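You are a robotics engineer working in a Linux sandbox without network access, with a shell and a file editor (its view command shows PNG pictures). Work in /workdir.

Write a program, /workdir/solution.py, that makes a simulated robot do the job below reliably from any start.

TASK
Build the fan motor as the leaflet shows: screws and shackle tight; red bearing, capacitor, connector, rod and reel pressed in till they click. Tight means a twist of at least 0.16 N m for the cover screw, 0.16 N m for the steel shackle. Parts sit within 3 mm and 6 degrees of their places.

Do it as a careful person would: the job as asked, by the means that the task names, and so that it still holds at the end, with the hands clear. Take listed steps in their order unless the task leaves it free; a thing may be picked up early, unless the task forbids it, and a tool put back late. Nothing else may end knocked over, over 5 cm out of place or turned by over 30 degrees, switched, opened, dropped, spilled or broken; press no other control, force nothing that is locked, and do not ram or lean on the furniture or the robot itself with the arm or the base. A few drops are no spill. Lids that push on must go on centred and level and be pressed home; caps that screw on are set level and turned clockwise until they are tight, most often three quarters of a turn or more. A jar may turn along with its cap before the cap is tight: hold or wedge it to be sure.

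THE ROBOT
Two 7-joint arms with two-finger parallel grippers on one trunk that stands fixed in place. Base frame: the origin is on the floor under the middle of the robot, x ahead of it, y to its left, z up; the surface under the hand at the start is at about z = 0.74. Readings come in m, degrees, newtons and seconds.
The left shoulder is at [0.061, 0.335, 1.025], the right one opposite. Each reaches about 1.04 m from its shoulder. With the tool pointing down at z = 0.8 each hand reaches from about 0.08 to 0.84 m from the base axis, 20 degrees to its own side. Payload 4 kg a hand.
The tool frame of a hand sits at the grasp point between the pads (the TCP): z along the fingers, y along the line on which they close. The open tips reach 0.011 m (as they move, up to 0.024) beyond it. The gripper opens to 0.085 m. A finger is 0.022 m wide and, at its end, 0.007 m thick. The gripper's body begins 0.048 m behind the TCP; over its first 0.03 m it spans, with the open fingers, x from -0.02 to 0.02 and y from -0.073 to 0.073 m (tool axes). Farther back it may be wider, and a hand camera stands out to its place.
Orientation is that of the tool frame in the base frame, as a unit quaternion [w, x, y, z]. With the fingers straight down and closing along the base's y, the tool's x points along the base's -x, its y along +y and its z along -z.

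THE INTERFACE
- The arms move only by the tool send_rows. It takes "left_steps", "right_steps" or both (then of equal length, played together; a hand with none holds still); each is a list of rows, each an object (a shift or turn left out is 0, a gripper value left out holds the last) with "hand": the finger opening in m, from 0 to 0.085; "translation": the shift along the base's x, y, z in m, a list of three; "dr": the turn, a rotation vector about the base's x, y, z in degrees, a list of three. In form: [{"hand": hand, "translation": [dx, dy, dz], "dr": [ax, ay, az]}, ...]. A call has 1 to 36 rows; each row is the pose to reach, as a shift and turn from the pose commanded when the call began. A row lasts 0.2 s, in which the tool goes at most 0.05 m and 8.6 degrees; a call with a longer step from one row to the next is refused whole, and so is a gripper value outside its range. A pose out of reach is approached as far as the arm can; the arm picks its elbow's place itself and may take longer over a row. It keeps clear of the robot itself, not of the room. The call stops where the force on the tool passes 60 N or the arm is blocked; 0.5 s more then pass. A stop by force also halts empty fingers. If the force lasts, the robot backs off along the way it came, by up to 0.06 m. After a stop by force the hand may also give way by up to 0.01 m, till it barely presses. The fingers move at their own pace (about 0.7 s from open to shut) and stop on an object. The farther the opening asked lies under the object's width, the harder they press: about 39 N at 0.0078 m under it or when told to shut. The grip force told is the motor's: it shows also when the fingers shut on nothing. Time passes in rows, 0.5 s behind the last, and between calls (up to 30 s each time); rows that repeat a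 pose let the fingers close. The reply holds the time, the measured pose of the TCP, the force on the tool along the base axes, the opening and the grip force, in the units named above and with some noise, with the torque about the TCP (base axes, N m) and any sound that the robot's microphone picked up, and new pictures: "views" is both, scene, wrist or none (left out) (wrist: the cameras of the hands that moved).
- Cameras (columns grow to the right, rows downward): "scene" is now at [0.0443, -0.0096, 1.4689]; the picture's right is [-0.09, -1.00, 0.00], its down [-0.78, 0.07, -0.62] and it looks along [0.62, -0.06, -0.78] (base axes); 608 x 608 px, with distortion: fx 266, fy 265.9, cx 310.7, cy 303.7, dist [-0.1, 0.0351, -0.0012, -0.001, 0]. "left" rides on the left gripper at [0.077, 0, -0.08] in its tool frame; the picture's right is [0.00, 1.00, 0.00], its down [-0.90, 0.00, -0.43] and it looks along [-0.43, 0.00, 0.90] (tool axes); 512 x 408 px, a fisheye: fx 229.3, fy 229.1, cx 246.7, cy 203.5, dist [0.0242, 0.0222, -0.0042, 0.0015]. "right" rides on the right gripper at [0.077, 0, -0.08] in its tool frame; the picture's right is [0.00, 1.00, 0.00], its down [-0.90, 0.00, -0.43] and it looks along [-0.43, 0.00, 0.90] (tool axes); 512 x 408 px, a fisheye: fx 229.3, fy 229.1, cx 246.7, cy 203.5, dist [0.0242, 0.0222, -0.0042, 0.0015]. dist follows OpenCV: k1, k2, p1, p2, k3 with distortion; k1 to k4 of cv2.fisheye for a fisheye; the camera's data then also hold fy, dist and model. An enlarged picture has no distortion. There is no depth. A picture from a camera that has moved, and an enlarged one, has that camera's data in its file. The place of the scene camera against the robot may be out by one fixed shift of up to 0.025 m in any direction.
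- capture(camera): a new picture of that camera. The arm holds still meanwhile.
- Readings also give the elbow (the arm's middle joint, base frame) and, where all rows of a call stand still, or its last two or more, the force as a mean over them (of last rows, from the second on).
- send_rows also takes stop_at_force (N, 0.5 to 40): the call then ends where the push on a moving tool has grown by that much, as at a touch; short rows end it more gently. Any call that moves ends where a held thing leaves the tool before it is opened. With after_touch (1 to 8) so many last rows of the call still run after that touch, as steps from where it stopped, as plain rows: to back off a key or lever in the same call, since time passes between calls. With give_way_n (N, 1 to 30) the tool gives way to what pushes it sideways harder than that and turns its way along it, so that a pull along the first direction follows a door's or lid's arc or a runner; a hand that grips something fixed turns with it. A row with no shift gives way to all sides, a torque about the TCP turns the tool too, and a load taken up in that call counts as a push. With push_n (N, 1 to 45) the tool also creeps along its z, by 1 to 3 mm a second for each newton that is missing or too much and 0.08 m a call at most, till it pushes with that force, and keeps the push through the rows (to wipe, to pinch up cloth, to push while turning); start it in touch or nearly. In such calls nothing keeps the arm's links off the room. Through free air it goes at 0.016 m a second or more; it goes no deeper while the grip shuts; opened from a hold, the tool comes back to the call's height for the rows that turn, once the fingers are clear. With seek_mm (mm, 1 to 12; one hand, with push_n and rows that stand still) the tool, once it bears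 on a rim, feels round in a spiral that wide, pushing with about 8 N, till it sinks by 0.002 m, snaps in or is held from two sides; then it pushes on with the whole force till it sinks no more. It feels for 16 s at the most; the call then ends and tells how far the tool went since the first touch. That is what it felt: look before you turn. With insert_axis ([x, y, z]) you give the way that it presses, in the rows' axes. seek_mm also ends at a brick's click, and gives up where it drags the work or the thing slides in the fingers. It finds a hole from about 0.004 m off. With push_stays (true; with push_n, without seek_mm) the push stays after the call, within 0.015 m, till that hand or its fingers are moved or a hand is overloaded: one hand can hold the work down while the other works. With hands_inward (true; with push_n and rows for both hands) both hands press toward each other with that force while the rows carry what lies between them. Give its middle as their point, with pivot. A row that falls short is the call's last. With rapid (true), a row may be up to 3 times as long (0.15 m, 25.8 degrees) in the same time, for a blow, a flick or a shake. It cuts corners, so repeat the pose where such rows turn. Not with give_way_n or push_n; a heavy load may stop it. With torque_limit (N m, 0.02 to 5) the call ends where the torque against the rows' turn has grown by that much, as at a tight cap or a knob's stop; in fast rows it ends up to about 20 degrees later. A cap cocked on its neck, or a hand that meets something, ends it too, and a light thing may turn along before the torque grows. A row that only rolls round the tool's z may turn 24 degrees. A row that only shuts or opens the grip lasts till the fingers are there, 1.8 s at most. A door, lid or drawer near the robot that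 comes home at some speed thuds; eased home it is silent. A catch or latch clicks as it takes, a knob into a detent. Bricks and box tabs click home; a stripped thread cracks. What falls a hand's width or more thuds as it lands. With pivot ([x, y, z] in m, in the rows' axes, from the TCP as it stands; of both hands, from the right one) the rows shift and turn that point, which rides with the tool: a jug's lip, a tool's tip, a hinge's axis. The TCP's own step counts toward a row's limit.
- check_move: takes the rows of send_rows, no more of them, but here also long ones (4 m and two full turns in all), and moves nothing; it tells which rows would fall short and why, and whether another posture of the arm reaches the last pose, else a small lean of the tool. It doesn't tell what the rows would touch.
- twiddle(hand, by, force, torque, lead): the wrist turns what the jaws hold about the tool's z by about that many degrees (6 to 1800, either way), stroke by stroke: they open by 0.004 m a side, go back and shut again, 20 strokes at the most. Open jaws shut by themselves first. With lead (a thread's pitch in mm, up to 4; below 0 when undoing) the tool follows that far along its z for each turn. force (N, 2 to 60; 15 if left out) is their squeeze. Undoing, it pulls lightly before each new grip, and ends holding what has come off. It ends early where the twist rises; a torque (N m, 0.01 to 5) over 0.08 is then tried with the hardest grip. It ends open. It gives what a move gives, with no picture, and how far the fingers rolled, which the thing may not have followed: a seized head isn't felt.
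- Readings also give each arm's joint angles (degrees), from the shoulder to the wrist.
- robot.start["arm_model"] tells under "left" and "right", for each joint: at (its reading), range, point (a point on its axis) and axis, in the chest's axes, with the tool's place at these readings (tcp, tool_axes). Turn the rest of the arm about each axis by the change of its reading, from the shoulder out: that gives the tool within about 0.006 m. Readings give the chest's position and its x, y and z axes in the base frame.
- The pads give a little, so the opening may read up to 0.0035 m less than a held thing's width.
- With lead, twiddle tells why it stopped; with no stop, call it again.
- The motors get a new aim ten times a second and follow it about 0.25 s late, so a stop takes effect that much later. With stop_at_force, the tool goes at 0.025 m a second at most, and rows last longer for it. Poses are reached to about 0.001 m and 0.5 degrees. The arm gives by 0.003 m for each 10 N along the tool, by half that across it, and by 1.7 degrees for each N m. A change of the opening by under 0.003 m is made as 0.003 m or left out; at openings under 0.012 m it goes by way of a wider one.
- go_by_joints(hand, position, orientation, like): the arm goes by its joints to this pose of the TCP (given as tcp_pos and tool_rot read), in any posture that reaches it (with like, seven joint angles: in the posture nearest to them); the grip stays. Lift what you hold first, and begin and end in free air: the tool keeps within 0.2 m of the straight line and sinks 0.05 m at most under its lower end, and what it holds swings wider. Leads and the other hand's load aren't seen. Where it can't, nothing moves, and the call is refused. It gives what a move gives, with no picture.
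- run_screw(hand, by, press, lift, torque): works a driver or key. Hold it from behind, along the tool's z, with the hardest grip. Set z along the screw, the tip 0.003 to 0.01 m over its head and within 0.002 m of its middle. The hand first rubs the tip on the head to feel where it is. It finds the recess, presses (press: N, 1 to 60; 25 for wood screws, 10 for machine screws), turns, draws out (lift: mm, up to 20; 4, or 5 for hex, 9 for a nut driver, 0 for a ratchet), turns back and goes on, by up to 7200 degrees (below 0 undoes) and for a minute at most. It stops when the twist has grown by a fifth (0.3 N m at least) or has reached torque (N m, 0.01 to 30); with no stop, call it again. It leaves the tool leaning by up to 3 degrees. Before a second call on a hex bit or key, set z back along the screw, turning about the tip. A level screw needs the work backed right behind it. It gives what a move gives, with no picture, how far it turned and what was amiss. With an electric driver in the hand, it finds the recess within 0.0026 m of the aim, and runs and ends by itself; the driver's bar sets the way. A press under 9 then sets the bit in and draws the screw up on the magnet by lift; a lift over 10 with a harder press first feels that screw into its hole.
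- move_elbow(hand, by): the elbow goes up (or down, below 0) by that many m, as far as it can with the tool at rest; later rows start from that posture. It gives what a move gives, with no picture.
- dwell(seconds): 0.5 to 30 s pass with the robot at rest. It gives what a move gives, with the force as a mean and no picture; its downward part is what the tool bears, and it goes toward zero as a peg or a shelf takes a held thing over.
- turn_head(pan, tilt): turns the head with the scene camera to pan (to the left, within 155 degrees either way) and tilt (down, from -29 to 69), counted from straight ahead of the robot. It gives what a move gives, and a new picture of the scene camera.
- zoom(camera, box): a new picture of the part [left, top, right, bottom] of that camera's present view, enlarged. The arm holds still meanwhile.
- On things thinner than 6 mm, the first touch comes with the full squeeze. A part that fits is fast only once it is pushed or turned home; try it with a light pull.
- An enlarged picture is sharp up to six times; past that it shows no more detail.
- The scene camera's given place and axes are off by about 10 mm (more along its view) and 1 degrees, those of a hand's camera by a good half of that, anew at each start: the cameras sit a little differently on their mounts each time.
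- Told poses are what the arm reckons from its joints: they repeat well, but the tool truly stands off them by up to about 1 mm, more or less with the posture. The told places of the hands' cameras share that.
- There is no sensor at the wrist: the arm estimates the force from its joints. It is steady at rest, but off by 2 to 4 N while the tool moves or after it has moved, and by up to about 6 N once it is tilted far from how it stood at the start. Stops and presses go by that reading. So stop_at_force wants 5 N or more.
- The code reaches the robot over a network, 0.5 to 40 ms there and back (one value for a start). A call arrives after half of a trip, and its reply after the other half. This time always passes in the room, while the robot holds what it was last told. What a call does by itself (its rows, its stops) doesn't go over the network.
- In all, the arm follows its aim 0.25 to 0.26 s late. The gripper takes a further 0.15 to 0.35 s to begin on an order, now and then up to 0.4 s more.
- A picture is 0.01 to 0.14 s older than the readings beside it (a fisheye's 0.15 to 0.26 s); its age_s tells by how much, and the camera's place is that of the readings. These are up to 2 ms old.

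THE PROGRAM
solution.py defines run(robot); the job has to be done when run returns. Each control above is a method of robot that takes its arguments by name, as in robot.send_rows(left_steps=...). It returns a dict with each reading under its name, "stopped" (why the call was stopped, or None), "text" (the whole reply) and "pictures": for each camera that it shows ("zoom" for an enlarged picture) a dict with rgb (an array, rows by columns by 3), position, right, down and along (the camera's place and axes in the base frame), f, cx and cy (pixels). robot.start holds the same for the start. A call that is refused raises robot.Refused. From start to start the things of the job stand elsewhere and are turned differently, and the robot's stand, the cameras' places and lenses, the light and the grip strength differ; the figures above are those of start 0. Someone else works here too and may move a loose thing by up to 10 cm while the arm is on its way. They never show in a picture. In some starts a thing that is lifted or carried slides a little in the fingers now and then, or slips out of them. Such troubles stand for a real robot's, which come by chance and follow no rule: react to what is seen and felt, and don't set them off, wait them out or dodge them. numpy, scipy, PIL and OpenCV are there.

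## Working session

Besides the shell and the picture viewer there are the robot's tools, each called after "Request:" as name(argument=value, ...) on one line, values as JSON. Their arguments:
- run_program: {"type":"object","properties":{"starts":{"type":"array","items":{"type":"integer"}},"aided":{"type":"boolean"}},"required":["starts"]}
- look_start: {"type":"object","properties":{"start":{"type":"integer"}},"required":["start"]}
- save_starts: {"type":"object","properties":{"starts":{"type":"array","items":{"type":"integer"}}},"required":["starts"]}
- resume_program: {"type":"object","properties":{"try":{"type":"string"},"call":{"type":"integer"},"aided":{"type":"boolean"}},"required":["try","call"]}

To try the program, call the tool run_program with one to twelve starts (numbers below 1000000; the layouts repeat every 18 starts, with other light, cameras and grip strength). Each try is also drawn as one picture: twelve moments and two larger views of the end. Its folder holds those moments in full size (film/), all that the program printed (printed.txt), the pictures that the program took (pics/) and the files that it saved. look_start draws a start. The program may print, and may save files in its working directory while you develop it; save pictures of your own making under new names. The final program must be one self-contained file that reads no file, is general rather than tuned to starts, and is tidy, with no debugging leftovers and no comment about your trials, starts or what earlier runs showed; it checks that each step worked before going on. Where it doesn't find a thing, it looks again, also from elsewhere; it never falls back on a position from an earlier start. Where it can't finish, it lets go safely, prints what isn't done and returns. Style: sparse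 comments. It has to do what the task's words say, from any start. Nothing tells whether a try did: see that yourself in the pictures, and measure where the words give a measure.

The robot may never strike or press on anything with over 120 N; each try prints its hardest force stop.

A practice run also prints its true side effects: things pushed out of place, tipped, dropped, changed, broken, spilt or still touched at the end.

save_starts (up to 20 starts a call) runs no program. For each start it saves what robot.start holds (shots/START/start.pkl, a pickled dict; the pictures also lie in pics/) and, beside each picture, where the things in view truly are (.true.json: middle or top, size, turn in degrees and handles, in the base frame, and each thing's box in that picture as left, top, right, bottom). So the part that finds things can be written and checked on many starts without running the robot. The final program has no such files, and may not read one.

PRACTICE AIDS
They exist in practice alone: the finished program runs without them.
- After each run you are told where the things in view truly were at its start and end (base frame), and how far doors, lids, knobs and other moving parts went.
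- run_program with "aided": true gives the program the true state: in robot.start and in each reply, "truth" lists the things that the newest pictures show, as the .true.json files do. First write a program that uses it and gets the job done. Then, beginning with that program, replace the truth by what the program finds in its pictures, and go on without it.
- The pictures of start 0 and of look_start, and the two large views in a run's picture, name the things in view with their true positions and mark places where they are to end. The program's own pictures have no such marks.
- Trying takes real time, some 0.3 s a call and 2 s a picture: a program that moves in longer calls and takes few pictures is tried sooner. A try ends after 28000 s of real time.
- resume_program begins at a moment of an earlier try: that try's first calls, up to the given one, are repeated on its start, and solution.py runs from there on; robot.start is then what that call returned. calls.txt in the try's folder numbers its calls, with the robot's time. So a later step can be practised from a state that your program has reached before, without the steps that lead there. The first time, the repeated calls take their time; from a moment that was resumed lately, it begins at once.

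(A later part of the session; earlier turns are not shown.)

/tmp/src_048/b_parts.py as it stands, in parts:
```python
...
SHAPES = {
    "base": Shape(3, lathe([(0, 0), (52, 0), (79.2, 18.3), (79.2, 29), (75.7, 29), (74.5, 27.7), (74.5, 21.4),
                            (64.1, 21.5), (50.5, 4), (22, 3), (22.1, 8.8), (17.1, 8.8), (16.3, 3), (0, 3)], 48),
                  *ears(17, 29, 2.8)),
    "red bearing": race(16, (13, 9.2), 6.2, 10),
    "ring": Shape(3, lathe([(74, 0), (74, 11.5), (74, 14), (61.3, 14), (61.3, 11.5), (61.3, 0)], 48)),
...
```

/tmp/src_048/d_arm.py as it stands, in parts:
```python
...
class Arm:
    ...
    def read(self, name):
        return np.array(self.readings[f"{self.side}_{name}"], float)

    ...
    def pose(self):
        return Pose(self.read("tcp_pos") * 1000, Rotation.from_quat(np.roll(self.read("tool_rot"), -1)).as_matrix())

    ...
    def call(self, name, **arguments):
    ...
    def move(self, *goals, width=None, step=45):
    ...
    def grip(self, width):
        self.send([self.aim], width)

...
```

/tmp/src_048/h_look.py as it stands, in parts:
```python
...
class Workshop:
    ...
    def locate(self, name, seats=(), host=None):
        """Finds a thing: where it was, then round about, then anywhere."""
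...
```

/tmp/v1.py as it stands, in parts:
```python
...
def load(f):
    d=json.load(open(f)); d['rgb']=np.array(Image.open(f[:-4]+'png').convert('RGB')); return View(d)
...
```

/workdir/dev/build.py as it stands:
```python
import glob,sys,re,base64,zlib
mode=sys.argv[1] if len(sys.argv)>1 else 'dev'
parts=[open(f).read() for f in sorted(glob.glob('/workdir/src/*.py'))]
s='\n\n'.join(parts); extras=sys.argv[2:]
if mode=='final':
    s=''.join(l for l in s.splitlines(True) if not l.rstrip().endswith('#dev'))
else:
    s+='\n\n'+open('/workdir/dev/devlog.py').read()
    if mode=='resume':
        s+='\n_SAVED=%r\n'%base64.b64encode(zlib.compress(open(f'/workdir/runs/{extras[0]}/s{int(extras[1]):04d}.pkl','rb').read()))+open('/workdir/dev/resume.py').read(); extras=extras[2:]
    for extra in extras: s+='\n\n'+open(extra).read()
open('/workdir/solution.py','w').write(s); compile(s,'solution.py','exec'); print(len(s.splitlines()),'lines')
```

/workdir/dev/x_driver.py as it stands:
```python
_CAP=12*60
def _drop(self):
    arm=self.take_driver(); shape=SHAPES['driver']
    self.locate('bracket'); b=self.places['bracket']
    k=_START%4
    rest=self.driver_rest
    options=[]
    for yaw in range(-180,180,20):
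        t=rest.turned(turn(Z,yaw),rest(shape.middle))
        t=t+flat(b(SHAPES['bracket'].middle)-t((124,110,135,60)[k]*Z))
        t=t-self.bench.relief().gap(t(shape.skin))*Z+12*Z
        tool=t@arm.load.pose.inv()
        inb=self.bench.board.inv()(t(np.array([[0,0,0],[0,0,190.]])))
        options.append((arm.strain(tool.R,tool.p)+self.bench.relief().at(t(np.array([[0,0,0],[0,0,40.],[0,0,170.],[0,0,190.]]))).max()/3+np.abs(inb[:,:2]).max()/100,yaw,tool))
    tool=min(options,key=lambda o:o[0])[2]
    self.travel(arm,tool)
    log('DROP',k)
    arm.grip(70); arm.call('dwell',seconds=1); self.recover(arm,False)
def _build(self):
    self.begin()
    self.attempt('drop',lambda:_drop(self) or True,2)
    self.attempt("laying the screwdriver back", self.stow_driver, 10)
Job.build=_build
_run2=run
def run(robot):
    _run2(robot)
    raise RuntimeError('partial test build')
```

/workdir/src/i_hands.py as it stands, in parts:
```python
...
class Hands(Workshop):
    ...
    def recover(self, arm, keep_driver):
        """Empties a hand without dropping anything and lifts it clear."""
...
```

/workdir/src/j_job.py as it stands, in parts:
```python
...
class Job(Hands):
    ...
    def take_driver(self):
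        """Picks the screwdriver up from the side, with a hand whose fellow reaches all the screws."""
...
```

Request:
run_program(starts=[20,21,22,23], aided=true)

```text
start 20: the program crashed; ended at 352 s after 254 calls; force stops 0; side effects: none; picture: runs/049_start20/film.png
truly, at the start (base frame, m): rotor ring middle [0.402, 0.412, 0.759], turned -92.0 degrees; copper stator middle [0.554, 0.24, 0.802], turned -90.0 degrees; brass spacer middle [0.581, 0.033, 0.756], turned 170.0 degrees; blue bearing middle [0.516, -0.062, 0.757], turned -59.0 degrees; top motor cover middle [0.522, -0.215, 0.769], turned -90.0 degrees; white bracket middle [0.384, 0.21, 0.763], turned -90.0 degrees; brown canopy middle [0.571, 0.406, 0.791], turned 26.0 degrees; red bearing middle [0.584, 0.125, 0.757], turned -90.0 degrees; cover screw middle [0.316, 0.048, 0.756], turned 126.0 degrees; cover screw middle [0.418, -0.174, 0.756], turned 77.0 degrees; cover screw middle [0.496, -0.323, 0.756], turned -144.0 degrees; yellow capacitor middle [0.659, -0.025, 0.753], turned 4.0 degrees; green connector middle [0.386, -0.092, 0.758], turned 78.0 degrees; short down rod middle [0.584, -0.065, 0.821], turned -90.0 degrees; steel shackle middle [0.394, -0.295, 0.777], turned -90.0 degrees; rubber reel middle [0.394, -0.24, 0.769], turned -90.0 degrees
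truly, at the end (base frame, m): rotor ring middle [0.402, 0.412, 0.759], turned -92.0 degrees; copper stator middle [0.554, 0.24, 0.802], turned -90.0 degrees; brass spacer middle [0.581, 0.033, 0.756], turned 170.0 degrees; blue bearing middle [0.516, -0.062, 0.757], turned -59.0 degrees; top motor cover middle [0.522, -0.215, 0.769], turned -90.0 degrees; white bracket middle [0.389, 0.206, 0.763], turned -98.0 degrees; brown canopy middle [0.571, 0.406, 0.791], turned 26.0 degrees; red bearing middle [0.584, 0.125, 0.757], turned -90.0 degrees; cover screw middle [0.316, 0.047, 0.755], turned 174.0 degrees; cover screw middle [0.418, -0.173, 0.755], turned 125.0 degrees; cover screw middle [0.497, -0.323, 0.755], turned -95.0 degrees; yellow capacitor middle [0.659, -0.025, 0.753], turned 4.0 degrees; green connector middle [0.386, -0.092, 0.758], turned 78.0 degrees; short down rod middle [0.584, -0.065, 0.821], turned -90.0 degrees; steel shackle middle [0.394, -0.295, 0.777], turned -90.0 degrees; rubber reel middle [0.394, -0.24, 0.769], turned -90.0 degrees
drop: the left arm stopped: stopped in row 3 (left hand): the held thing left the tool; the commanded pose is now the measured one
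drop: the left arm stopped: stopped in row 3 (left hand): the held thing left the tool; the commanded pose is now the measured one
Giving up: drop did not succeed. Not fitted: red bearing, ring, stator, spacer, blue bearing, cover, screw 1, screw 2, screw 3, bracket, connector, capacitor, rod, canopy, shackle, reel. Not tight: screw 1, screw 2, screw 3.
END sim 352.1 real 577
Traceback (most recent call last):
  File "solution.py", line 2625, in run
    raise RuntimeError('partial test build')
RuntimeError: partial test build

start 21: the program crashed; ended at 353 s after 239 calls; force stops 0; side effects: none; picture: runs/049_start21/film.png
truly, at the start (base frame, m): rotor ring middle [0.404, 0.21, 0.759], turned -90.0 degrees; copper stator middle [0.554, 0.09, 0.802], turned -90.0 degrees; brass spacer middle [0.414, -0.231, 0.756], turned -7.0 degrees; blue bearing middle [0.584, -0.09, 0.757], turned -90.0 degrees; top motor cover middle [0.522, -0.365, 0.769], turned -90.0 degrees; white bracket middle [0.384, 0.06, 0.763], turned -90.0 degrees; brown canopy middle [0.567, 0.315, 0.789], turned 169.0 degrees; red bearing middle [0.584, -0.025, 0.757], turned -90.0 degrees; cover screw middle [0.614, -0.13, 0.755], turned 41.0 degrees; cover screw middle [0.394, -0.3, 0.76], turned -90.0 degrees; cover screw middle [0.519, -0.491, 0.743], turned -170.0 degrees; yellow capacitor middle [0.487, -0.233, 0.76], turned 24.0 degrees; green connector middle [0.299, -0.178, 0.754], turned -180.0 degrees; short down rod middle [0.584, -0.215, 0.821], turned -90.0 degrees; steel shackle middle [0.394, -0.445, 0.777], turned -90.0 degrees; rubber reel middle [0.394, -0.39, 0.769], turned -90.0 degrees
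truly, at the end (base frame, m): rotor ring middle [0.404, 0.21, 0.759], turned -90.0 degrees; copper stator middle [0.554, 0.09, 0.802], turned -90.0 degrees; brass spacer middle [0.414, -0.231, 0.756], turned -7.0 degrees; blue bearing middle [0.584, -0.09, 0.757], turned -90.0 degrees; top motor cover middle [0.522, -0.365, 0.769], turned -90.0 degrees; white bracket middle [0.384, 0.06, 0.763], turned -90.0 degrees; brown canopy middle [0.567, 0.315, 0.789], turned 169.0 degrees; red bearing middle [0.584, -0.025, 0.757], turned -90.0 degrees; cover screw middle [0.614, -0.13, 0.755], turned 41.0 degrees; cover screw middle [0.394, -0.3, 0.76], turned -90.0 degrees; cover screw middle [0.519, -0.491, 0.743], turned -170.0 degrees; yellow capacitor middle [0.487, -0.233, 0.76], turned 26.0 degrees; green connector middle [0.299, -0.178, 0.754], turned -180.0 degrees; short down rod middle [0.584, -0.215, 0.821], turned -90.0 degrees; steel shackle middle [0.394, -0.445, 0.777], turned -90.0 degrees; rubber reel middle [0.394, -0.39, 0.769], turned -90.0 degrees
drop: the right arm fell short
LATE
END sim 327.6 real 723
Traceback (most recent call last):
  File "solution.py", line 2625, in run
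    raise RuntimeError('partial test build')
RuntimeError: partial test build

start 22: the program crashed; ended at 254 s after 170 calls; force stops 0; side effects: none; picture: runs/049_start22/film.png
truly, at the start (base frame, m): rotor ring middle [0.313, 0.253, 0.759], turned 78.0 degrees; copper stator middle [0.504, 0.09, 0.802], turned -90.0 degrees; brass spacer middle [0.602, -0.19, 0.744], turned -54.0 degrees; blue bearing middle [0.496, -0.168, 0.757], turned 15.0 degrees; top motor cover middle [0.472, -0.365, 0.769], turned -90.0 degrees; white bracket middle [0.334, 0.06, 0.763], turned -90.0 degrees; brown canopy middle [0.532, 0.228, 0.791], turned -177.0 degrees; red bearing middle [0.534, -0.025, 0.757], turned -90.0 degrees; cover screw middle [0.252, -0.234, 0.748], turned -175.0 degrees; cover screw middle [0.352, -0.367, 0.755], turned -156.0 degrees; cover screw middle [0.313, -0.498, 0.743], turned -33.0 degrees; yellow capacitor middle [0.491, -0.102, 0.76], turned 32.0 degrees; green connector middle [0.261, -0.155, 0.758], turned 180.0 degrees; short down rod middle [0.534, -0.215, 0.821], turned -90.0 degrees; steel shackle middle [0.344, -0.445, 0.777], turned -90.0 degrees; rubber reel middle [0.418, -0.539, 0.757], turned -178.0 degrees
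truly, at the end (base frame, m): rotor ring middle [0.313, 0.253, 0.759], turned 78.0 degrees; copper stator middle [0.504, 0.09, 0.802], turned -90.0 degrees; brass spacer middle [0.602, -0.19, 0.744], turned -54.0 degrees; blue bearing middle [0.496, -0.168, 0.757], turned 15.0 degrees; top motor cover middle [0.472, -0.365, 0.769], turned -90.0 degrees; white bracket middle [0.329, 0.062, 0.763], turned -97.0 degrees; brown canopy middle [0.532, 0.228, 0.791], turned -177.0 degrees; red bearing middle [0.534, -0.025, 0.757], turned -90.0 degrees; cover screw middle [0.252, -0.234, 0.748], turned -175.0 degrees; cover screw middle [0.352, -0.367, 0.755], turned -156.0 degrees; cover screw middle [0.313, -0.498, 0.743], turned -33.0 degrees; yellow capacitor middle [0.491, -0.102, 0.76], turned 33.0 degrees; green connector middle [0.261, -0.155, 0.758], turned 180.0 degrees; short down rod middle [0.534, -0.215, 0.821], turned -90.0 degrees; steel shackle middle [0.344, -0.445, 0.777], turned -90.0 degrees; rubber reel middle [0.418, -0.539, 0.757], turned -178.0 degrees
drop: the left arm stopped: stopped in row 3 (left hand): the held thing left the tool; the commanded pose is now the measured one
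drop: the left arm stopped: stopped in row 3 (left hand): the held thing left the tool; the commanded pose is now the measured one
Giving up: drop did not succeed. Not fitted: red bearing, ring, stator, spacer, blue bearing, cover, screw 1, screw 2, screw 3, bracket, connector, capacitor, rod, canopy, shackle, reel. Not tight: screw 1, screw 2, screw 3.
END sim 253.5 real 357
Traceback (most recent call last):
  File "solution.py", line 2625, in run
    raise RuntimeError('partial test build')
RuntimeError: partial test build

start 23: the program crashed; ended at 234 s after 153 calls; force stops 0; side effects: none; picture: runs/049_start23/film.png
truly, at the start (base frame, m): rotor ring middle [0.452, 0.385, 0.759], turned 18.0 degrees; copper stator middle [0.604, 0.19, 0.802], turned -90.0 degrees; brass spacer middle [0.705, -0.123, 0.744], turned -83.0 degrees; blue bearing middle [0.446, -0.109, 0.757], turned -82.0 degrees; top motor cover middle [0.572, -0.265, 0.769], turned -90.0 degrees; white bracket middle [0.439, 0.167, 0.763], turned 92.0 degrees; brown canopy middle [0.674, 0.409, 0.786], turned 76.0 degrees; red bearing middle [0.476, 0.249, 0.757], turned 101.0 degrees; cover screw middle [0.443, -0.335, 0.755], turned 104.0 degrees; yellow capacitor middle [0.627, 0.005, 0.76], turned 32.0 degrees; green connector middle [0.341, 0.033, 0.749], turned -169.0 degrees; short down rod middle [0.634, -0.115, 0.821], turned -90.0 degrees; steel shackle middle [0.528, -0.413, 0.755], turned 173.0 degrees; rubber reel middle [0.444, -0.29, 0.769], turned -90.0 degrees; cross screwdriver middle [0.387, -0.265, 0.767], turned -90.0 degrees; lower motor cover middle [0.476, 0.01, 0.766], turned -90.0 degrees
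truly, at the end (base frame, m): rotor ring middle [0.452, 0.385, 0.759], turned 18.0 degrees; copper stator middle [0.604, 0.19, 0.802], turned -90.0 degrees; brass spacer middle [0.705, -0.123, 0.744], turned -83.0 degrees; blue bearing middle [0.446, -0.109, 0.757], turned -82.0 degrees; top motor cover middle [0.572, -0.265, 0.769], turned -90.0 degrees; white bracket middle [0.439, 0.167, 0.763], turned 92.0 degrees; brown canopy middle [0.674, 0.409, 0.786], turned 76.0 degrees; red bearing middle [0.476, 0.249, 0.757], turned 101.0 degrees; cover screw middle [0.444, -0.2, 0.76], turned -90.0 degrees; cover screw middle [0.443, -0.335, 0.755], turned 104.0 degrees; yellow capacitor middle [0.627, 0.005, 0.76], turned 32.0 degrees; green connector middle [0.341, 0.033, 0.749], turned -169.0 degrees; short down rod middle [0.634, -0.115, 0.821], turned -90.0 degrees; steel shackle middle [0.528, -0.413, 0.755], turned 173.0 degrees; rubber reel middle [0.444, -0.29, 0.769], turned -90.0 degrees; cross screwdriver middle [0.391, -0.26, 0.767], turned -88.0 degrees
The fan motor is built.
END sim 233.7 real 358
Traceback (most recent call last):
  File "solution.py", line 2625, in run
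    raise RuntimeError('partial test build')
RuntimeError: partial test build
```

```bash
cd /workdir; for s in 20 21 22 23; do echo == $s; grep -n "== drop" -A60 runs/049_start$s/log.txt | cut -c1-220 | head -70; done
```

```text
== 20
22:126s c105 k21 == drop
23-161s c110 k21   likeness 0.52 0
24-161s c110 k21 study driver True [ 337.5 -214.6  766.2] t87
25-166s c113 k23 plan driver left True [np.int64(0), np.int64(30)] [ 0.  -0.1 -1. ]
26-172s c116 k23   recheck driver 0.48 [-1.2 -0.4 -0. ]
27-182s c122 k24   grip driver 29.20 28.40 [ 337.2 -191.4  780.9] [ 0.  -0.1 -1. ] [ 337.2 -215.   766.2] t87
28-182s c123 k24   held [-13.2   0.   11.1] [-13.2  -0.   11.3] 86.75 0.12
29-190s c129 k25   likeness 0.81 0
30-190s c129 k25 study bracket True [384.8 209.8 763.7] t0 err [ 0.8 -0.2  0.7] T t0 y-90.0 z754
31-193s c130 k27 DROP 0
32-204s c136 k27     STOP stopped in row 3 (left hand): the held thing left the tool; the commanded pose is now the measured one
33-204s c136 k27 TROUBLE drop the left arm stopped: stopped in row 3 (left hand): the held thing left the tool; the commanded pose is now the measured one
34:205s c137 k27 == drop
35-211s c142 k27   likeness 0.03 0
36-211s c142 k27 study driver False [378.2 188.8 773.4] t87
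37-216s c146 k31 sought driver 0 0.36 True 0.36 none
38-216s c146 k31 sought driver 0 0.36 False 0.36 none
39-216s c146 k31 sought driver 0 0.18 True 0.18 none
40-216s c146 k31 sought driver 0 0.18 True 0.18 none
41-216s c146 k31 sought driver 0 0.18 False 0.18 none
42-264s c219 k67 found cover 1.04 [ 520.7 -213.   769.9] t0 err [-1.3  2.   0.9] T t0 y-90.0 z752
43-264s c219 k67 found stator 0.62 [553.3 241.7 799.5] t0 err [-0.7  1.7 -2.5] T t0 y-90.0 z754
44-264s c219 k67 found canopy 0.84 [572.  406.2 791.4] t0 err [1.  0.2 0.4] T t0 y26.0 z752
45-264s c219 k67 found ring 1.05 [402.9 412.4 759.4] t0 err [0.9 0.4 0.4] T t0 y-92.0 z752
46-264s c219 k67 found bracket 0.93 [386.9 208.1 761.7] t0 err [ 0.9  1.1 -1.3] T t0 y-96.0 z754
47-264s c219 k67 found rod 0.43 [584.2 -64.2 821.6] t0 err [0.2 0.8 0.6] T t0 y-90.0 z752
48-264s c219 k67 found driver 0.53 [ 346.5 -208.3  764.6] t87
49-264s c219 k67 found capacitor 0.61 [658.4 -22.8 753.4] t0 err [-0.6  2.2  0.4] T t0 y4.0 z740
50-264s c219 k67 found connector 0.71 [385.4 -90.  758.9] t90 err [-0.6  2.   0.9] T t90 y78.0 z752
51-264s c219 k67 found red bearing 0.90 [584.6 124.9 757.4] t0 err [ 0.6 -0.1  0.4] T t0 y-90.0 z752
52-264s c219 k67 found blue bearing 0.97 [516.  -60.6 757.9] t0 err [-0.   1.4  0.9] T t0 y-59.0 z752
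53-264s c219 k67 found spacer 0.69 [579.1  34.3 756.4] t0 err [-1.9  1.3  0.4] T t0 y170.0 z752
54-264s c219 k67 found reel 0.60 [ 393.6 -238.   769.1] t90 err [-0.4  2.   0.1] T t0 y-90.0 z752
55-264s c219 k67 found shackle 0.58 [ 394.  -294.8  777.2] t0 err [-0.   0.2  0.2] T t0 y-90.0 z752
56-264s c219 k67 found screw 1 0.47 [ 497.6 -322.7  756.1] t80 err [0.6 0.3 1.1] T t78 y-95.0 z748
57-264s c219 k67 found screw 2 0.42 [ 415.7 -170.6  756.1] t80 err [-2.3  2.4  1.1] T t78 y125.0 z748
58-264s c219 k67 found screw 3 0.40 [311.9  47.6 756.1] t80 err [-4.1  0.6  1.1] T t78 y174.0 z748
59-264s c219 k67 sought driver 1 0.36 True 0.53 [ 346.5 -208.3  764.6] t87
60-298s c224 k67   likeness 0.54 0
61-298s c224 k67 study driver True [ 344.9 -210.2  764.6] t87
62-304s c227 k69 plan driver left True [np.int64(0), np.int64(30)] [-0.  -0.1 -1. ]
63-310s c230 k69   recheck driver 0.49 [ 0.  -0.5  0. ]
64-322s c236 k70   grip driver 29.20 28.40 [ 345.3 -186.5  779.1] [-0.  -0.1 -1. ] [ 344.9 -210.7  764.6] t87
65-322s c237 k70   held [-13.5   0.1  11. ] [-13.6   0.1  11. ] 86.99 0.13
66-331s c243 k71   likeness 0.79 0
67-331s c243 k71 study bracket True [387.  207.3 763.4] t0 err [1.  0.3 0.4] T t0 y-96.0 z754
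68-334s c244 k73 DROP 0
69-344s c250 k73     STOP stopped in row 3 (left hand): the held thing left the tool; the commanded pose is now the measured one
70-344s c250 k73 TROUBLE drop the left arm stopped: stopped in row 3 (left hand): the held thing left the tool; the commanded pose is now the measured one
71-352s c254 k73 END real 577.24 cpu 234.30
== 21
22:120s c102 k21 == drop
23-155s c107 k21   likeness 0.53 0
24-155s c107 k21 study driver True [ 338.1 -364.1  764. ] t86
25-155s c109 k23 plan driver right True [np.int64(0), np.int64(30)] [-0.2  0.1 -1. ]
26-165s c114 k23   recheck driver 0.44 [-1.1 -1.2  0. ]
27-177s c121 k24   grip driver 27.30 28.40 [ 341.3 -344.8  784.6] [-0.2  0.1 -1. ] [ 337.3 -365.3  764. ] t86
28-177s c122 k24   held [-13.8   1.4  19.5] [-13.8   1.4  19.6] 85.96 0.10
29-187s c130 k25   likeness 0.84 0
30-187s c130 k25 study bracket True [383.8  60.4 764.4] t1 err [-0.2  0.4  1.4] T t0 y-90.0 z754
31-192s c132 k27     off [  -9.1 -119.9  108.6]
32-193s c133 k27     off [  -9.1 -119.9  108.3]
33-193s c133 k27 TROUBLE drop the right arm fell short
34:212s c140 k27 == drop
35-217s c145 k27   likeness 0.28 0
36-217s c145 k27 study driver False [382.9 -57.1 792.8] t88
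37-222s c149 k31 sought driver 0 0.36 True 0.36 none
38-222s c149 k31 sought driver 0 0.36 False 0.36 none
39-222s c149 k31 sought driver 0 0.18 True 0.33 [285.3 -66.9 769.9] t74
40-233s c154 k31   likeness 0.33 0
41-233s c154 k31 study driver False [285.3 -66.9 769.9] t74
42-233s c154 k33 sought driver 0 0.18 True 0.18 none
43-233s c154 k33 sought driver 0 0.18 False 0.33 [410.2 -64.8 788.9] t87
44-241s c159 k33   likeness 0.26 0
45-241s c159 k33 study driver False [410.2 -64.8 788.9] t87
46-293s c233 k71 found cover 1.05 [ 521.9 -364.2  769.3] t0 err [-0.1  0.8  0.3] T t0 y-90.0 z752
47-293s c233 k71 found stator 0.66 [552.6  92.4 798.9] t0 err [-1.4  2.4 -3.1] T t0 y-90.0 z754
48-293s c233 k71 found canopy 0.80 [565.9 315.9 788.1] t11 err [-1.1  0.9 -0.9] T t12 y169.0 z738
49-293s c233 k71 found ring 1.09 [403.2 210.6 758.8] t0 err [-0.8  0.6 -0.2] T t0 y-90.0 z752
50-293s c233 k71 found bracket 0.99 [384.3  60.8 761.1] t0 err [ 0.3  0.8 -1.9] T t0 y-90.0 z754
51-293s c233 k71 found rod 0.56 [ 584.5 -214.3  821. ] t0 err [0.5 0.7 0. ] T t0 y-90.0 z752
52-293s c233 k71 found driver 0.36 none
53-293s c233 k71 found capacitor 0.84 [ 487.6 -231.2  760.3] t90 err [0.6 1.8 0.3] T t90 y26.0 z752
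54-293s c233 k71 found connector 0.69 [ 300.  -177.4  754.1] t66 err [1.  0.6 0.1] T t67 y-180.0 z740
55-293s c233 k71 found red bearing 0.87 [583.8 -24.9 756.8] t0 err [-0.2  0.1 -0.2] T t0 y-90.0 z752
56-293s c233 k71 found blue bearing 0.99 [583.8 -89.8 757.3] t0 err [-0.2  0.2  0.3] T t0 y-90.0 z752
57-293s c233 k71 found spacer 1.04 [ 415.  -229.8  755.8] t0 err [ 1.   1.2 -0.2] T t0 y-7.0 z752
58-293s c233 k71 found reel 0.63 [ 394.5 -388.7  768.5] t90 err [ 0.5  1.3 -0.5] T t0 y-90.0 z752
59-293s c233 k71 found shackle 0.64 [ 395.1 -444.1  776.6] t0 err [ 1.1  0.9 -0.4] T t0 y-90.0 z752
60-293s c233 k71 found screw 1 0.58 [ 394.7 -296.   760.1] t24 err [0.7 4.  0.1] T t0 y-90.0 z752
61-293s c233 k71 found screw 2 0.42 [ 613.  -128.   755.5] t80 err [-1.   2.   0.5] T t78 y41.0 z748
62-293s c233 k71 found screw 3 0.38 [ 520.1 -487.7  743.5] t80 err [1.1 3.3 0.5] T t78 y-170.0 z736
63-293s c233 k71 sought driver 1 0.36 True 0.36 none
64-293s c233 k71 sought driver 1 0.36 False 0.36 none
65-293s c233 k71 sought driver 1 0.18 True 0.34 [282.9 -60.9 771.6] t73
66-328s c238 k71   likeness 0.33 0
67-328s c238 k71 study driver False [282.9 -60.9 771.6] t73
68-328s c238 k73 sought driver 1 0.18 True 0.30 [266.4 -63.2 768.5] t75
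69-328s c239 k73 LATE
70-328s c239 k73 END real 723.11 cpu 383.06
== 22
22:120s c103 k21 == drop
23-155s c108 k21   likeness 0.57 0
24-155s c108 k21 study driver True [ 288.6 -364.3  764.7] t87
25-159s c111 k23 plan driver left True [np.int64(0), np.int64(30)] [-0.  -0.3 -1. ]
26-168s c115 k23   recheck driver 0.54 [-2.6 -0.5 -0. ]
27-180s c122 k24   grip driver 28.80 28.40 [ 286.8 -337.8  781.7] [-0.  -0.3 -1. ] [ 286.1 -364.8  764.7] t87
28-180s c123 k24   held [-14.1   0.1  11.4] [-14.1   0.2  11. ] 86.99 0.19
29-181s c124 k25     STOP stopped in row 3 (left hand): the held thing left the tool; the commanded pose is now the measured one
30-181s c124 k25 TROUBLE drop the left arm stopped: stopped in row 3 (left hand): the held thing left the tool; the commanded pose is now the measured one
31:182s c125 k25 == drop
32-194s c133 k25   likeness 0.55 0
33-194s c133 k25 study driver True [ 284.7 -361.9  764.8] t87
34-197s c136 k27 plan driver left True [np.int64(0), np.int64(30)] [ 0.  -0.3 -1. ]
35-205s c140 k27   recheck driver 0.54 [-0.6  0.1  0. ]
36-217s c147 k28   grip driver 28.80 28.40 [ 283.5 -334.5  782.8] [ 0.  -0.3 -1. ] [ 284.7 -361.8  764.8] t87
37-217s c148 k28   held [-14.4   0.8  12.5] [-14.3   0.9  12.1] 87.05 0.18
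38-227s c155 k29   likeness 0.78 0
39-227s c155 k29 study bracket True [334.   59.5 765.1] t1 err [-0.  -0.5  2.1] T t0 y-90.0 z754
40-234s c159 k31 DROP 2
41-244s c165 k31     STOP stopped in row 3 (left hand): the held thing left the tool; the commanded pose is now the measured one
42-244s c165 k31 TROUBLE drop the left arm stopped: stopped in row 3 (left hand): the held thing left the tool; the commanded pose is now the measured one
43-254s c170 k31 END real 356.64 cpu 94.78
== 23
22:123s c102 k21 == drop
23-158s c107 k21   likeness 0.57 0
24-158s c107 k21 study driver True [ 388.7 -263.3  765.5] t86 err [ 1.7  1.7 -1.5] T t0 y-90.0 z752
25-162s c110 k23 plan driver left True [np.int64(0), np.int64(30)] [-0.  -0.1 -1. ]
26-169s c113 k23   recheck driver 0.48 [-1.2 -2.  -0. ]
27-182s c120 k24   grip driver 28.70 28.40 [ 388.  -241.4  780.4] [-0.  -0.1 -1. ] [ 387.5 -265.3  765.5] t86 err [-0.5 -0.3 -1.5] T t0 y-91.0 z752
28-182s c121 k24   held [-13.5  -0.3  11.2] [-13.6  -0.4  11.6] 86.52 0.13
29-190s c127 k25   likeness 0.91 0
30-190s c127 k25 study bracket True [439.1 166.9 764.1] t1 err [ 0.1 -0.1  1.1] T t0 y92.0 z754
31-198s c130 k27 DROP 3
32-208s c135 k27     STOP stopped in row 1 (left hand): the held thing left the tool; the commanded pose is now the measured one
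33-209s c136 k27 == laying the screwdriver back
34-213s c141 k27   likeness 0.04 0
35-213s c141 k27 study driver False [403.  145.4 761.1] t86 err [ 15.  411.4 -35.9] T t0 y-91.0 z781
36-217s c145 k31 sought driver 0 0.36 True 0.48 [ 394.5 -258.2  764.1] t87 err [  6.5   7.8 -32.9] T t0 y-91.0 z781
37-228s c151 k31   likeness 0.55 0
38-228s c151 k31 study driver True [ 392.3 -259.2  764.1] t87 err [ 1.3  0.8 -2.9] T t22 y-88.0 z746
39-234s c153 k33 END real 357.64 cpu 97.87
```

```bash
cd /workdir; awk '$1>=120 && $1<=138' runs/049_start20/trace.txt | cut -c1-200; echo; awk '$1>=119 && $1<=138' runs/049_start23/trace.txt | cut -c1-200; echo; awk '$1>=128 && $1<=141' runs/049_start21/trace.txt | cut -c1-200; grep -n "def grip" -A14 src/d_arm.py
```

```text
120 send_ l [ 337.1 -191.7  783.3] [  0.  -1. -10.] [ 225.   54. 1296.] [60. 50. -0. 81. -4. 43. 33.] [0.8 1.5 2.6] 46.4
121 send_ l [ 337.2 -191.4  780.8] [  0.  -1. -10.] [ 226.   53. 1295.] [60. 50. -0. 81. -4. 43. 33.] [1.7 3.1 3.5] 46.4
122 send_ l [ 337.2 -191.4  780.9] [  0.  -1. -10.] [ 226.   53. 1295.] [60. 50. -0. 81. -4. 43. 33.] [1.6 3.6 3.2] 29.2
124 send_ l [ 338.1 -191.3  810.4] [  0.  -1. -10.] [ 220.   65. 1309.] [60. 47. -0. 80. -4. 47. 32.] [2.3 2.3 1.4] 29.2
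126 send_ l [386.7 270.1 859. ] [  0.  -0. -10.] [ 200.  296. 1420.] [ 16.  20.   7. 124.  -4.  37.  84.] [0.4 0.8 2. ] 85.2
128 send_ l [386.6 184.9 828.2] [  0.  -0. -10.] [ 228.  249. 1402.] [ 27.  26.   5. 121.  -4.  33.  70.] [-0.1 -0.5  1. ] 85.2
130 send_ l [385.8 212.7 810. ] [ -0.  -1. -10.] [ 261.  308. 1394.] [  8.  29.  -8. 123.  -6.  29. 100.] [-0.3  1.6  1.8] 85.2
131 send_ l [385.8 212.7 810. ] [ -0.  -1. -10.] [ 261.  308. 1394.] [  8.  29.  -8. 123.  -6.  29. 100.] [-0.3  1.6  1.8] 70.0
132 dwell l [385.8 212.7 810. ] [ -0.  -1. -10.] [ 261.  308. 1394.] [  8.  29.  -8. 123.  -6.  29. 100.] [-0.3  1.6  1.8] 70.0
133 send_ l [385.6 212.6 840.9] [ -0.  -1. -10.] [ 232.  308. 1408.] [  9.  24.  -6. 122.  -7.  35. 101.] [0.5 0.  1.8] 70.0
134 send_ l [386.5 213.  781.4] [ -0.  -1. -10.] [ 287.  302. 1378.] [  8.  33.  -7. 124.  -7.  23. 102.] [0.  1.5 4. ] 70.0
135 send_ l [386.3 212.2 788. ] [ -0.  -1. -10.] [ 281.  302. 1382.] [  9.  32.  -7. 124.  -7.  24. 101.] [-1.  -0.3 17.7] 32.4
136 send_ l [385.3 212.5 819. ] [ -0.  -1. -10.] [ 252.  307. 1398.] [  8.  28.  -7. 123.  -6.  31. 100.] [-0.3  1.6  1.9] 34.8
137 send_ l [385.6 212.1 849.3] [ -0.  -1. -10.] [ 226.  312. 1411.] [  8.  23.  -7. 121.  -6.  37.  99.] [ 1.7 -0.4  0.8] 34.8

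119 send_ l [ 388.1 -241.3  780.1] [ -0.  -1. -10.] [ 286.   49. 1241.] [ 52.  59. -14.  62.  11.  55.  25.] [-0.8 -1.2 -0.4] 46.4
120 send_ l [ 388.  -241.4  780.4] [ -0.  -1. -10.] [ 286.   49. 1241.] [ 52.  59. -14.  62.  11.  55.  25.] [-1.3 -0.7 -0.6] 28.7
122 send_ l [ 387.8 -241.9  809.8] [ -0.  -1. -10.] [ 281.   55. 1254.] [ 52.  57. -15.  60.  11.  58.  25.] [ 0.8 -1.9  0.8] 28.7
124 send_ l [434.7 223.9 854.6] [  0.  -0. -10.] [ 249.  318. 1400.] [  5.  27. -14. 113.   9.  41.  65.] [ 0.6 -2.   0.5] 85.3
126 send_ l [434.7 139.1 823.7] [  0.  -0. -10.] [ 281.  265. 1377.] [ 18.  33. -13. 109.  11.  39.  53.] [-0.6 -1.   1. ] 85.3
128 send_ l [404.3 136.1 832.8] [  1.   0. -10.] [ 220.  211. 1395.] [ 38.  28.   9. 116.  -2.  34. -10.] [ 1.6 -2.1 -1.5] 85.3
129 send_ l [381.7 134.4 804.8] [  1.   1. -10.] [ 195.  154. 1382.] [ 54.  31.  25. 122. -15.  27. -49.] [ 0.2 -1.7 -1.5] 85.3
130 move_ l [382.  134.1 805.1] [  1.   1. -10.] [ 213.  182. 1387.] [ 46.  30.  13. 122.  -2.  26. -63.] [ 0.1 -3.   0.6] 85.3
131 send_ l [382.  134.1 805.1] [  1.   1. -10.] [ 213.  182. 1387.] [ 46.  30.  13. 122.  -2.  26. -63.] [ 0.1 -3.   0.7] 70.5
132 dwell l [382.  134.1 805.1] [  1.   1. -10.] [ 213.  182. 1387.] [ 46.  30.  13. 122.  -2.  26. -63.] [ 0.1 -3.   0.6] 70.5
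133 send_ l [382.1 133.8 834.8] [  1.   1. -10.] [ 193.  198. 1401.] [ 46.  26.  14. 120.  -1.  31. -63.] [-1.8 -2.8  0.8] 70.5
134 send_ l [382.2 133.8 771.3] [  1.   1. -10.] [ 238.  164. 1368.] [ 44.  35.  12. 123.  -3.  20. -62.] [-0.6  3.8  8.8] 63.2
135 send_ l [382.1 133.  776.2] [  1.   1. -10.] [ 236.  168. 1371.] [ 44.  34.  11. 122.  -3.  21. -62.] [-0.3 -1.9  1.7] 34.8
136 send_ l [382.5 132.8 821.6] [  1.   0. -10.] [ 204.  192. 1395.] [ 46.  28.  13. 121.  -2.  29. -62.] [ 1.4 -0.1 -2.2] 34.8
138 send_ l [332.2  98.6 951.4] [  0.  -0. -10.] [ 126.  261. 1435.] [ 50.  13.  12. 111.  -3.  56. -67.] [-0.5  0.8 -0.9] 85.3

129 send_ l [406.3  57.8 822.8] [  0.   0. -10.] [ 236.  170. 1372.] [ 44.  34.   8. 106.  -7.  40. -32.] [-1.4  1.  -0.1] 85.3
131 send_ r [359.  -75.2 932.3] [ -0.  -1. -10.] [ 206. -241. 1409.] [ 33.  24. -15. 100.  12.  64. -54.] [ 1.2 -0.4 -0.2] 27.3
132 send_ r [360.6 -56.9 925.3] [ -0.  -2. -10.] [ 217. -226. 1401.] [ 35.  27. -15.  97.  12.  65. -55.] [ 0.8 -0.6  0.3] 27.3
133 send_ r [360.6 -56.9 925. ] [ -0.  -2. -10.] [ 217. -226. 1401.] [ 35.  27. -15.  97.  12.  65. -55.] [ 0.8 -0.8  0.2] 27.3
134 send_ l [406.4  57.3 853.4] [  0.   0. -10.] [ 348.  316. 1332.] [  4.  44. -54. 102.  43.  57. -76.] [0.4 1.5 2.6] 85.3
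135 send_ l [ 330.8  449.3 1080.3] [ -0.  -0. -10.] [  19.  475. 1418.] [-101.   22. -101.  100.   21.   84.  -34.] [-1.3  1.7  1.7] 85.3
136 move_ l [ 330.6  449.6 1080.3] [ -0.  -0. -10.] [  30.  376. 1442.] [-111.    8.  -94.  100.    8.   80.  -15.] [0.6 2.1 0.9] 85.3
137 send_ r [360.1 -52.9 954.3] [ -0.  -2. -10.] [ 207. -233. 1407.] [ 35.  25. -16.  94.  12.  70. -54.] [1.2 0.6 0.1] 27.3
138 send_ r [360.6 -53.2 812.7] [ -0.  -2. -10.] [ 267. -180. 1359.] [ 37.  38. -13. 104.  17.  48. -60.] [ 1.9 -0.4  1.6] 27.3
139 send_ r [360.6 -53.2 812.6] [ -0.  -2. -10.] [ 267. -180. 1359.] [ 37.  38. -13. 104.  17.  48. -60.] [ 1.8 -0.3  0.6] 40.3
140 send_ r [360.4 -45.6 857.4] [ -0.  -1. -10.] [ 248. -196. 1377.] [ 37.  34. -14. 101.  15.  55. -59.] [ 1.4 -0.3 -0.4] 40.3
242:    def grip(self, width):
243-        self.send([self.aim], width)
244-
245-    def seeing(self, eye, R):
246-        """The tool's pose that puts the camera at a point."""
247-        return Pose(eye - R @ self.camera.p, R)
248-
249-    def view(self, point, radius):
250-        local = (self.pose @ self.camera).inv()(point)
251-        reply = self.call("zoom", camera=self.side, box=window(self.lens, local, radius))
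252-        return View(reply["pictures"]["zoom"], self.mount, self.pose(hand_triangles(self.width)), self.tint)
```

View /workdir/runs/049_start20/film.png

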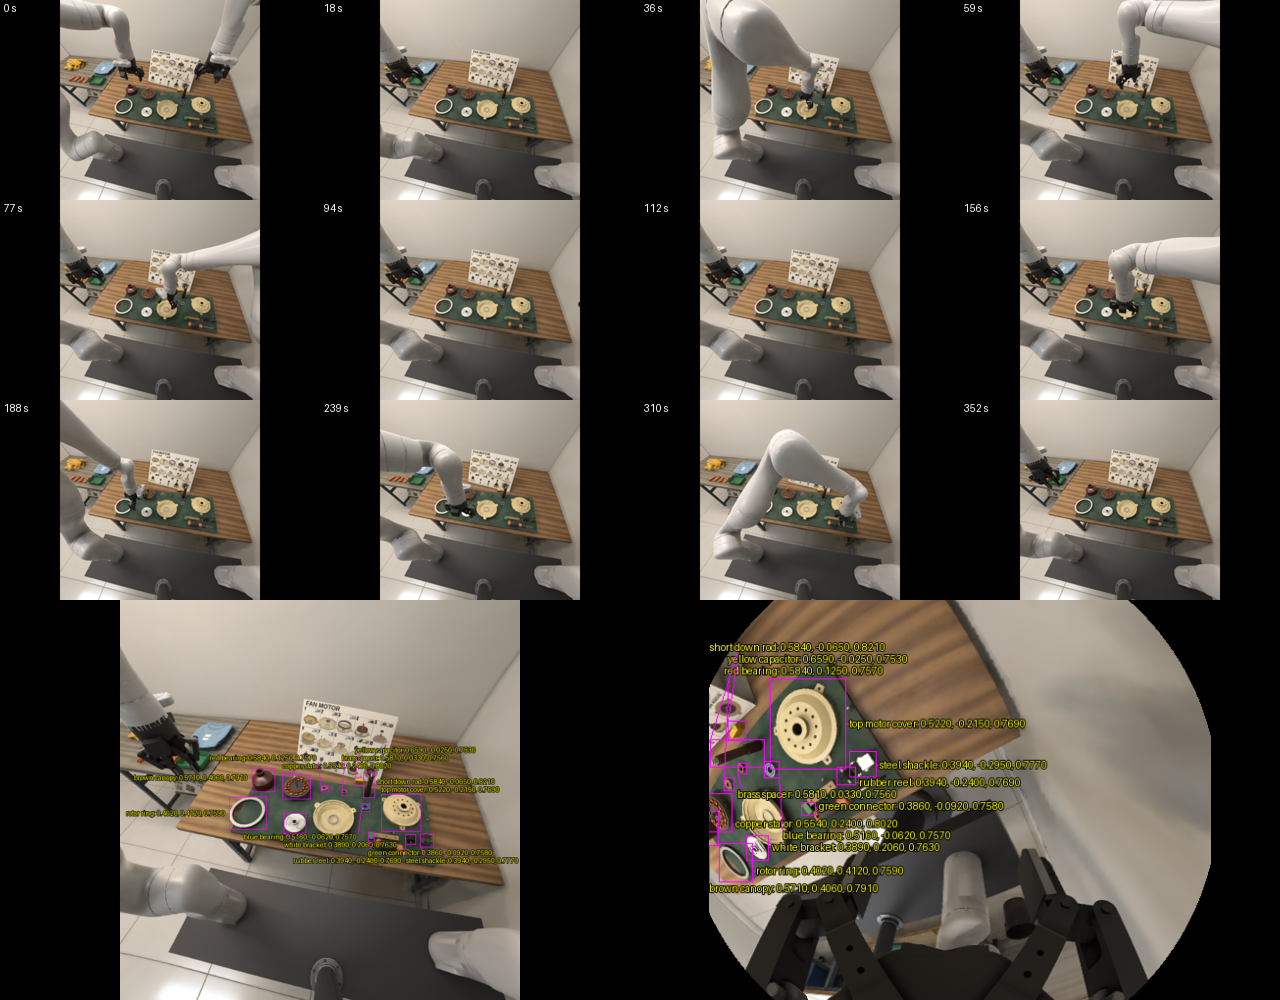

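```bash
cd /workdir; python3 - <<'EOF'
s=open('dev/x_driver.py').read()
s=s.replace("""    arm=self.take_driver(); shape=SHAPES['driver']
    self.locate('bracket'); b=self.places['bracket']
""","""    b=self.places['bracket']
    arm=self.take_driver(); shape=SHAPES['driver']
""").replace("(124,110,135,60)","(124,110,135,118)").replace("_CAP=12*60","_CAP=11*60")
s=s.replace("    arm.grip(70); arm.call('dwell',seconds=1); self.recover(arm,False)\n","    self.places['driver']=arm.pose@arm.load.pose-12*Z; arm.load=None; arm.grip(50); arm.call('dwell',seconds=1); arm.move(arm.aim+60*Z)\n")
open('dev/x_driver.py','w').write(s)
EOF
cat dev/x_driver.py; python3 dev/build.py dev dev/x_driver.py
```

```text
_CAP=11*60
def _drop(self):
    b=self.places['bracket']
    arm=self.take_driver(); shape=SHAPES['driver']
    k=_START%4
    rest=self.driver_rest
    options=[]
    for yaw in range(-180,180,20):
        t=rest.turned(turn(Z,yaw),rest(shape.middle))
        t=t+flat(b(SHAPES['bracket'].middle)-t((124,110,135,118)[k]*Z))
        t=t-self.bench.relief().gap(t(shape.skin))*Z+12*Z
        tool=t@arm.load.pose.inv()
        inb=self.bench.board.inv()(t(np.array([[0,0,0],[0,0,190.]])))
        options.append((arm.strain(tool.R,tool.p)+self.bench.relief().at(t(np.array([[0,0,0],[0,0,40.],[0,0,170.],[0,0,190.]]))).max()/3+np.abs(inb[:,:2]).max()/100,yaw,tool))
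    tool=min(options,key=lambda o:o[0])[2]
    self.travel(arm,tool)
    log('DROP',k)
    self.places['driver']=arm.pose@arm.load.pose-12*Z; arm.load=None; arm.grip(50); arm.call('dwell',seconds=1); arm.move(arm.aim+60*Z)
def _build(self):
    self.begin()
    self.attempt('drop',lambda:_drop(self) or True,2)
    self.attempt("laying the screwdriver back", self.stow_driver, 10)
Job.build=_build
_run2=run
def run(robot):
    _run2(robot)
    raise RuntimeError('partial test build')
2625 lines
```

Request:
run_program(starts=[20,22,23], aided=true)

```text
start 20: the program crashed; ended at 431 s after 290 calls; force stops 0; side effects: none; picture: runs/050_start20/film.png
truly, at the start (base frame, m): rotor ring middle [0.402, 0.412, 0.759], turned -92.0 degrees; copper stator middle [0.554, 0.24, 0.802], turned -90.0 degrees; brass spacer middle [0.581, 0.033, 0.756], turned 170.0 degrees; blue bearing middle [0.516, -0.062, 0.757], turned -59.0 degrees; top motor cover middle [0.522, -0.215, 0.769], turned -90.0 degrees; white bracket middle [0.384, 0.21, 0.763], turned -90.0 degrees; brown canopy middle [0.571, 0.406, 0.791], turned 26.0 degrees; red bearing middle [0.584, 0.125, 0.757], turned -90.0 degrees; cover screw middle [0.316, 0.048, 0.756], turned 126.0 degrees; cover screw middle [0.418, -0.174, 0.756], turned 77.0 degrees; cover screw middle [0.496, -0.323, 0.756], turned -144.0 degrees; yellow capacitor middle [0.659, -0.025, 0.753], turned 4.0 degrees; green connector middle [0.386, -0.092, 0.758], turned 78.0 degrees; short down rod middle [0.584, -0.065, 0.821], turned -90.0 degrees; steel shackle middle [0.394, -0.295, 0.777], turned -90.0 degrees; rubber reel middle [0.394, -0.24, 0.769], turned -90.0 degrees
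truly, at the end (base frame, m): rotor ring middle [0.402, 0.412, 0.759], turned -92.0 degrees; copper stator middle [0.554, 0.24, 0.802], turned -90.0 degrees; brass spacer middle [0.581, 0.033, 0.756], turned 170.0 degrees; blue bearing middle [0.516, -0.062, 0.757], turned -59.0 degrees; top motor cover middle [0.521, -0.215, 0.769], turned -90.0 degrees; white bracket middle [0.385, 0.208, 0.763], turned -89.0 degrees; brown canopy middle [0.571, 0.406, 0.791], turned 26.0 degrees; red bearing middle [0.584, 0.125, 0.757], turned -90.0 degrees; cover screw middle [0.316, 0.047, 0.755], turned 174.0 degrees; cover screw middle [0.418, -0.173, 0.755], turned 125.0 degrees; cover screw middle [0.497, -0.323, 0.755], turned -95.0 degrees; yellow capacitor middle [0.659, -0.025, 0.753], turned 4.0 degrees; green connector middle [0.386, -0.092, 0.758], turned 78.0 degrees; short down rod middle [0.584, -0.065, 0.821], turned -90.0 degrees; steel shackle middle [0.394, -0.295, 0.777], turned -90.0 degrees; rubber reel middle [0.394, -0.24, 0.769], turned -90.0 degrees
laying the screwdriver back: the fingers did not close on the driver
laying the screwdriver back: the fingers did not close on the driver
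laying the screwdriver back: the fingers did not close on the driver
laying the screwdriver back: the fingers did not close on the driver
laying the screwdriver back: the fingers did not close on the driver
The fan motor is built.
END sim 430.9 real 472
Traceback (most recent call last):
  File "solution.py", line 2625, in run
    raise RuntimeError('partial test build')
RuntimeError: partial test build

start 22: the program crashed; ended at 248 s after 170 calls; force stops 0; side effects: none; picture: runs/050_start22/film.png
truly, at the start (base frame, m): rotor ring middle [0.313, 0.253, 0.759], turned 78.0 degrees; copper stator middle [0.504, 0.09, 0.802], turned -90.0 degrees; brass spacer middle [0.602, -0.19, 0.744], turned -54.0 degrees; blue bearing middle [0.496, -0.168, 0.757], turned 15.0 degrees; top motor cover middle [0.472, -0.365, 0.769], turned -90.0 degrees; white bracket middle [0.334, 0.06, 0.763], turned -90.0 degrees; brown canopy middle [0.532, 0.228, 0.791], turned -177.0 degrees; red bearing middle [0.534, -0.025, 0.757], turned -90.0 degrees; cover screw middle [0.252, -0.234, 0.748], turned -175.0 degrees; cover screw middle [0.352, -0.367, 0.755], turned -156.0 degrees; cover screw middle [0.313, -0.498, 0.743], turned -33.0 degrees; yellow capacitor middle [0.491, -0.102, 0.76], turned 32.0 degrees; green connector middle [0.261, -0.155, 0.758], turned 180.0 degrees; short down rod middle [0.534, -0.215, 0.821], turned -90.0 degrees; steel shackle middle [0.344, -0.445, 0.777], turned -90.0 degrees; rubber reel middle [0.418, -0.539, 0.757], turned -178.0 degrees
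truly, at the end (base frame, m): rotor ring middle [0.313, 0.253, 0.759], turned 78.0 degrees; copper stator middle [0.504, 0.09, 0.802], turned -90.0 degrees; brass spacer middle [0.602, -0.19, 0.744], turned -54.0 degrees; blue bearing middle [0.496, -0.168, 0.757], turned 15.0 degrees; top motor cover middle [0.472, -0.365, 0.769], turned -90.0 degrees; white bracket middle [0.334, 0.059, 0.763], turned -91.0 degrees; brown canopy middle [0.532, 0.228, 0.791], turned -177.0 degrees; red bearing middle [0.534, -0.025, 0.757], turned -90.0 degrees; cover screw middle [0.252, -0.234, 0.748], turned -175.0 degrees; cover screw middle [0.352, -0.367, 0.755], turned -156.0 degrees; cover screw middle [0.313, -0.498, 0.743], turned -33.0 degrees; yellow capacitor middle [0.491, -0.102, 0.76], turned 32.0 degrees; green connector middle [0.261, -0.155, 0.758], turned 180.0 degrees; short down rod middle [0.534, -0.215, 0.821], turned -90.0 degrees; steel shackle middle [0.344, -0.445, 0.777], turned -90.0 degrees; rubber reel middle [0.418, -0.539, 0.757], turned -178.0 degrees
The fan motor is built.
END sim 248.4 real 334
Traceback (most recent call last):
  File "solution.py", line 2625, in run
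    raise RuntimeError('partial test build')
RuntimeError: partial test build

start 23: the program crashed; ended at 253 s after 167 calls; force stops 0; side effects: none; picture: runs/050_start23/film.png
truly, at the start (base frame, m): rotor ring middle [0.452, 0.385, 0.759], turned 18.0 degrees; copper stator middle [0.604, 0.19, 0.802], turned -90.0 degrees; brass spacer middle [0.705, -0.123, 0.744], turned -83.0 degrees; blue bearing middle [0.446, -0.109, 0.757], turned -82.0 degrees; top motor cover middle [0.572, -0.265, 0.769], turned -90.0 degrees; white bracket middle [0.439, 0.167, 0.763], turned 92.0 degrees; brown canopy middle [0.674, 0.409, 0.786], turned 76.0 degrees; red bearing middle [0.476, 0.249, 0.757], turned 101.0 degrees; cover screw middle [0.443, -0.335, 0.755], turned 104.0 degrees; yellow capacitor middle [0.627, 0.005, 0.76], turned 32.0 degrees; green connector middle [0.341, 0.033, 0.749], turned -169.0 degrees; short down rod middle [0.634, -0.115, 0.821], turned -90.0 degrees; steel shackle middle [0.528, -0.413, 0.755], turned 173.0 degrees; rubber reel middle [0.444, -0.29, 0.769], turned -90.0 degrees; cross screwdriver middle [0.387, -0.265, 0.767], turned -90.0 degrees; lower motor cover middle [0.476, 0.01, 0.766], turned -90.0 degrees
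truly, at the end (base frame, m): rotor ring middle [0.452, 0.385, 0.759], turned 18.0 degrees; copper stator middle [0.604, 0.19, 0.802], turned -90.0 degrees; brass spacer middle [0.705, -0.123, 0.744], turned -83.0 degrees; blue bearing middle [0.446, -0.109, 0.757], turned -82.0 degrees; top motor cover middle [0.572, -0.265, 0.769], turned -90.0 degrees; white bracket middle [0.439, 0.167, 0.763], turned 92.0 degrees; brown canopy middle [0.674, 0.409, 0.786], turned 76.0 degrees; red bearing middle [0.476, 0.249, 0.757], turned 101.0 degrees; cover screw middle [0.444, -0.2, 0.76], turned -90.0 degrees; cover screw middle [0.443, -0.335, 0.755], turned 104.0 degrees; yellow capacitor middle [0.627, 0.005, 0.76], turned 32.0 degrees; green connector middle [0.341, 0.033, 0.749], turned -169.0 degrees; short down rod middle [0.634, -0.115, 0.821], turned -90.0 degrees; steel shackle middle [0.528, -0.413, 0.755], turned 173.0 degrees; rubber reel middle [0.444, -0.29, 0.769], turned -90.0 degrees; cross screwdriver middle [0.391, -0.267, 0.767], turned -91.0 degrees
The fan motor is built.
END sim 253.4 real 322
Traceback (most recent call last):
  File "solution.py", line 2625, in run
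    raise RuntimeError('partial test build')
RuntimeError: partial test build
```

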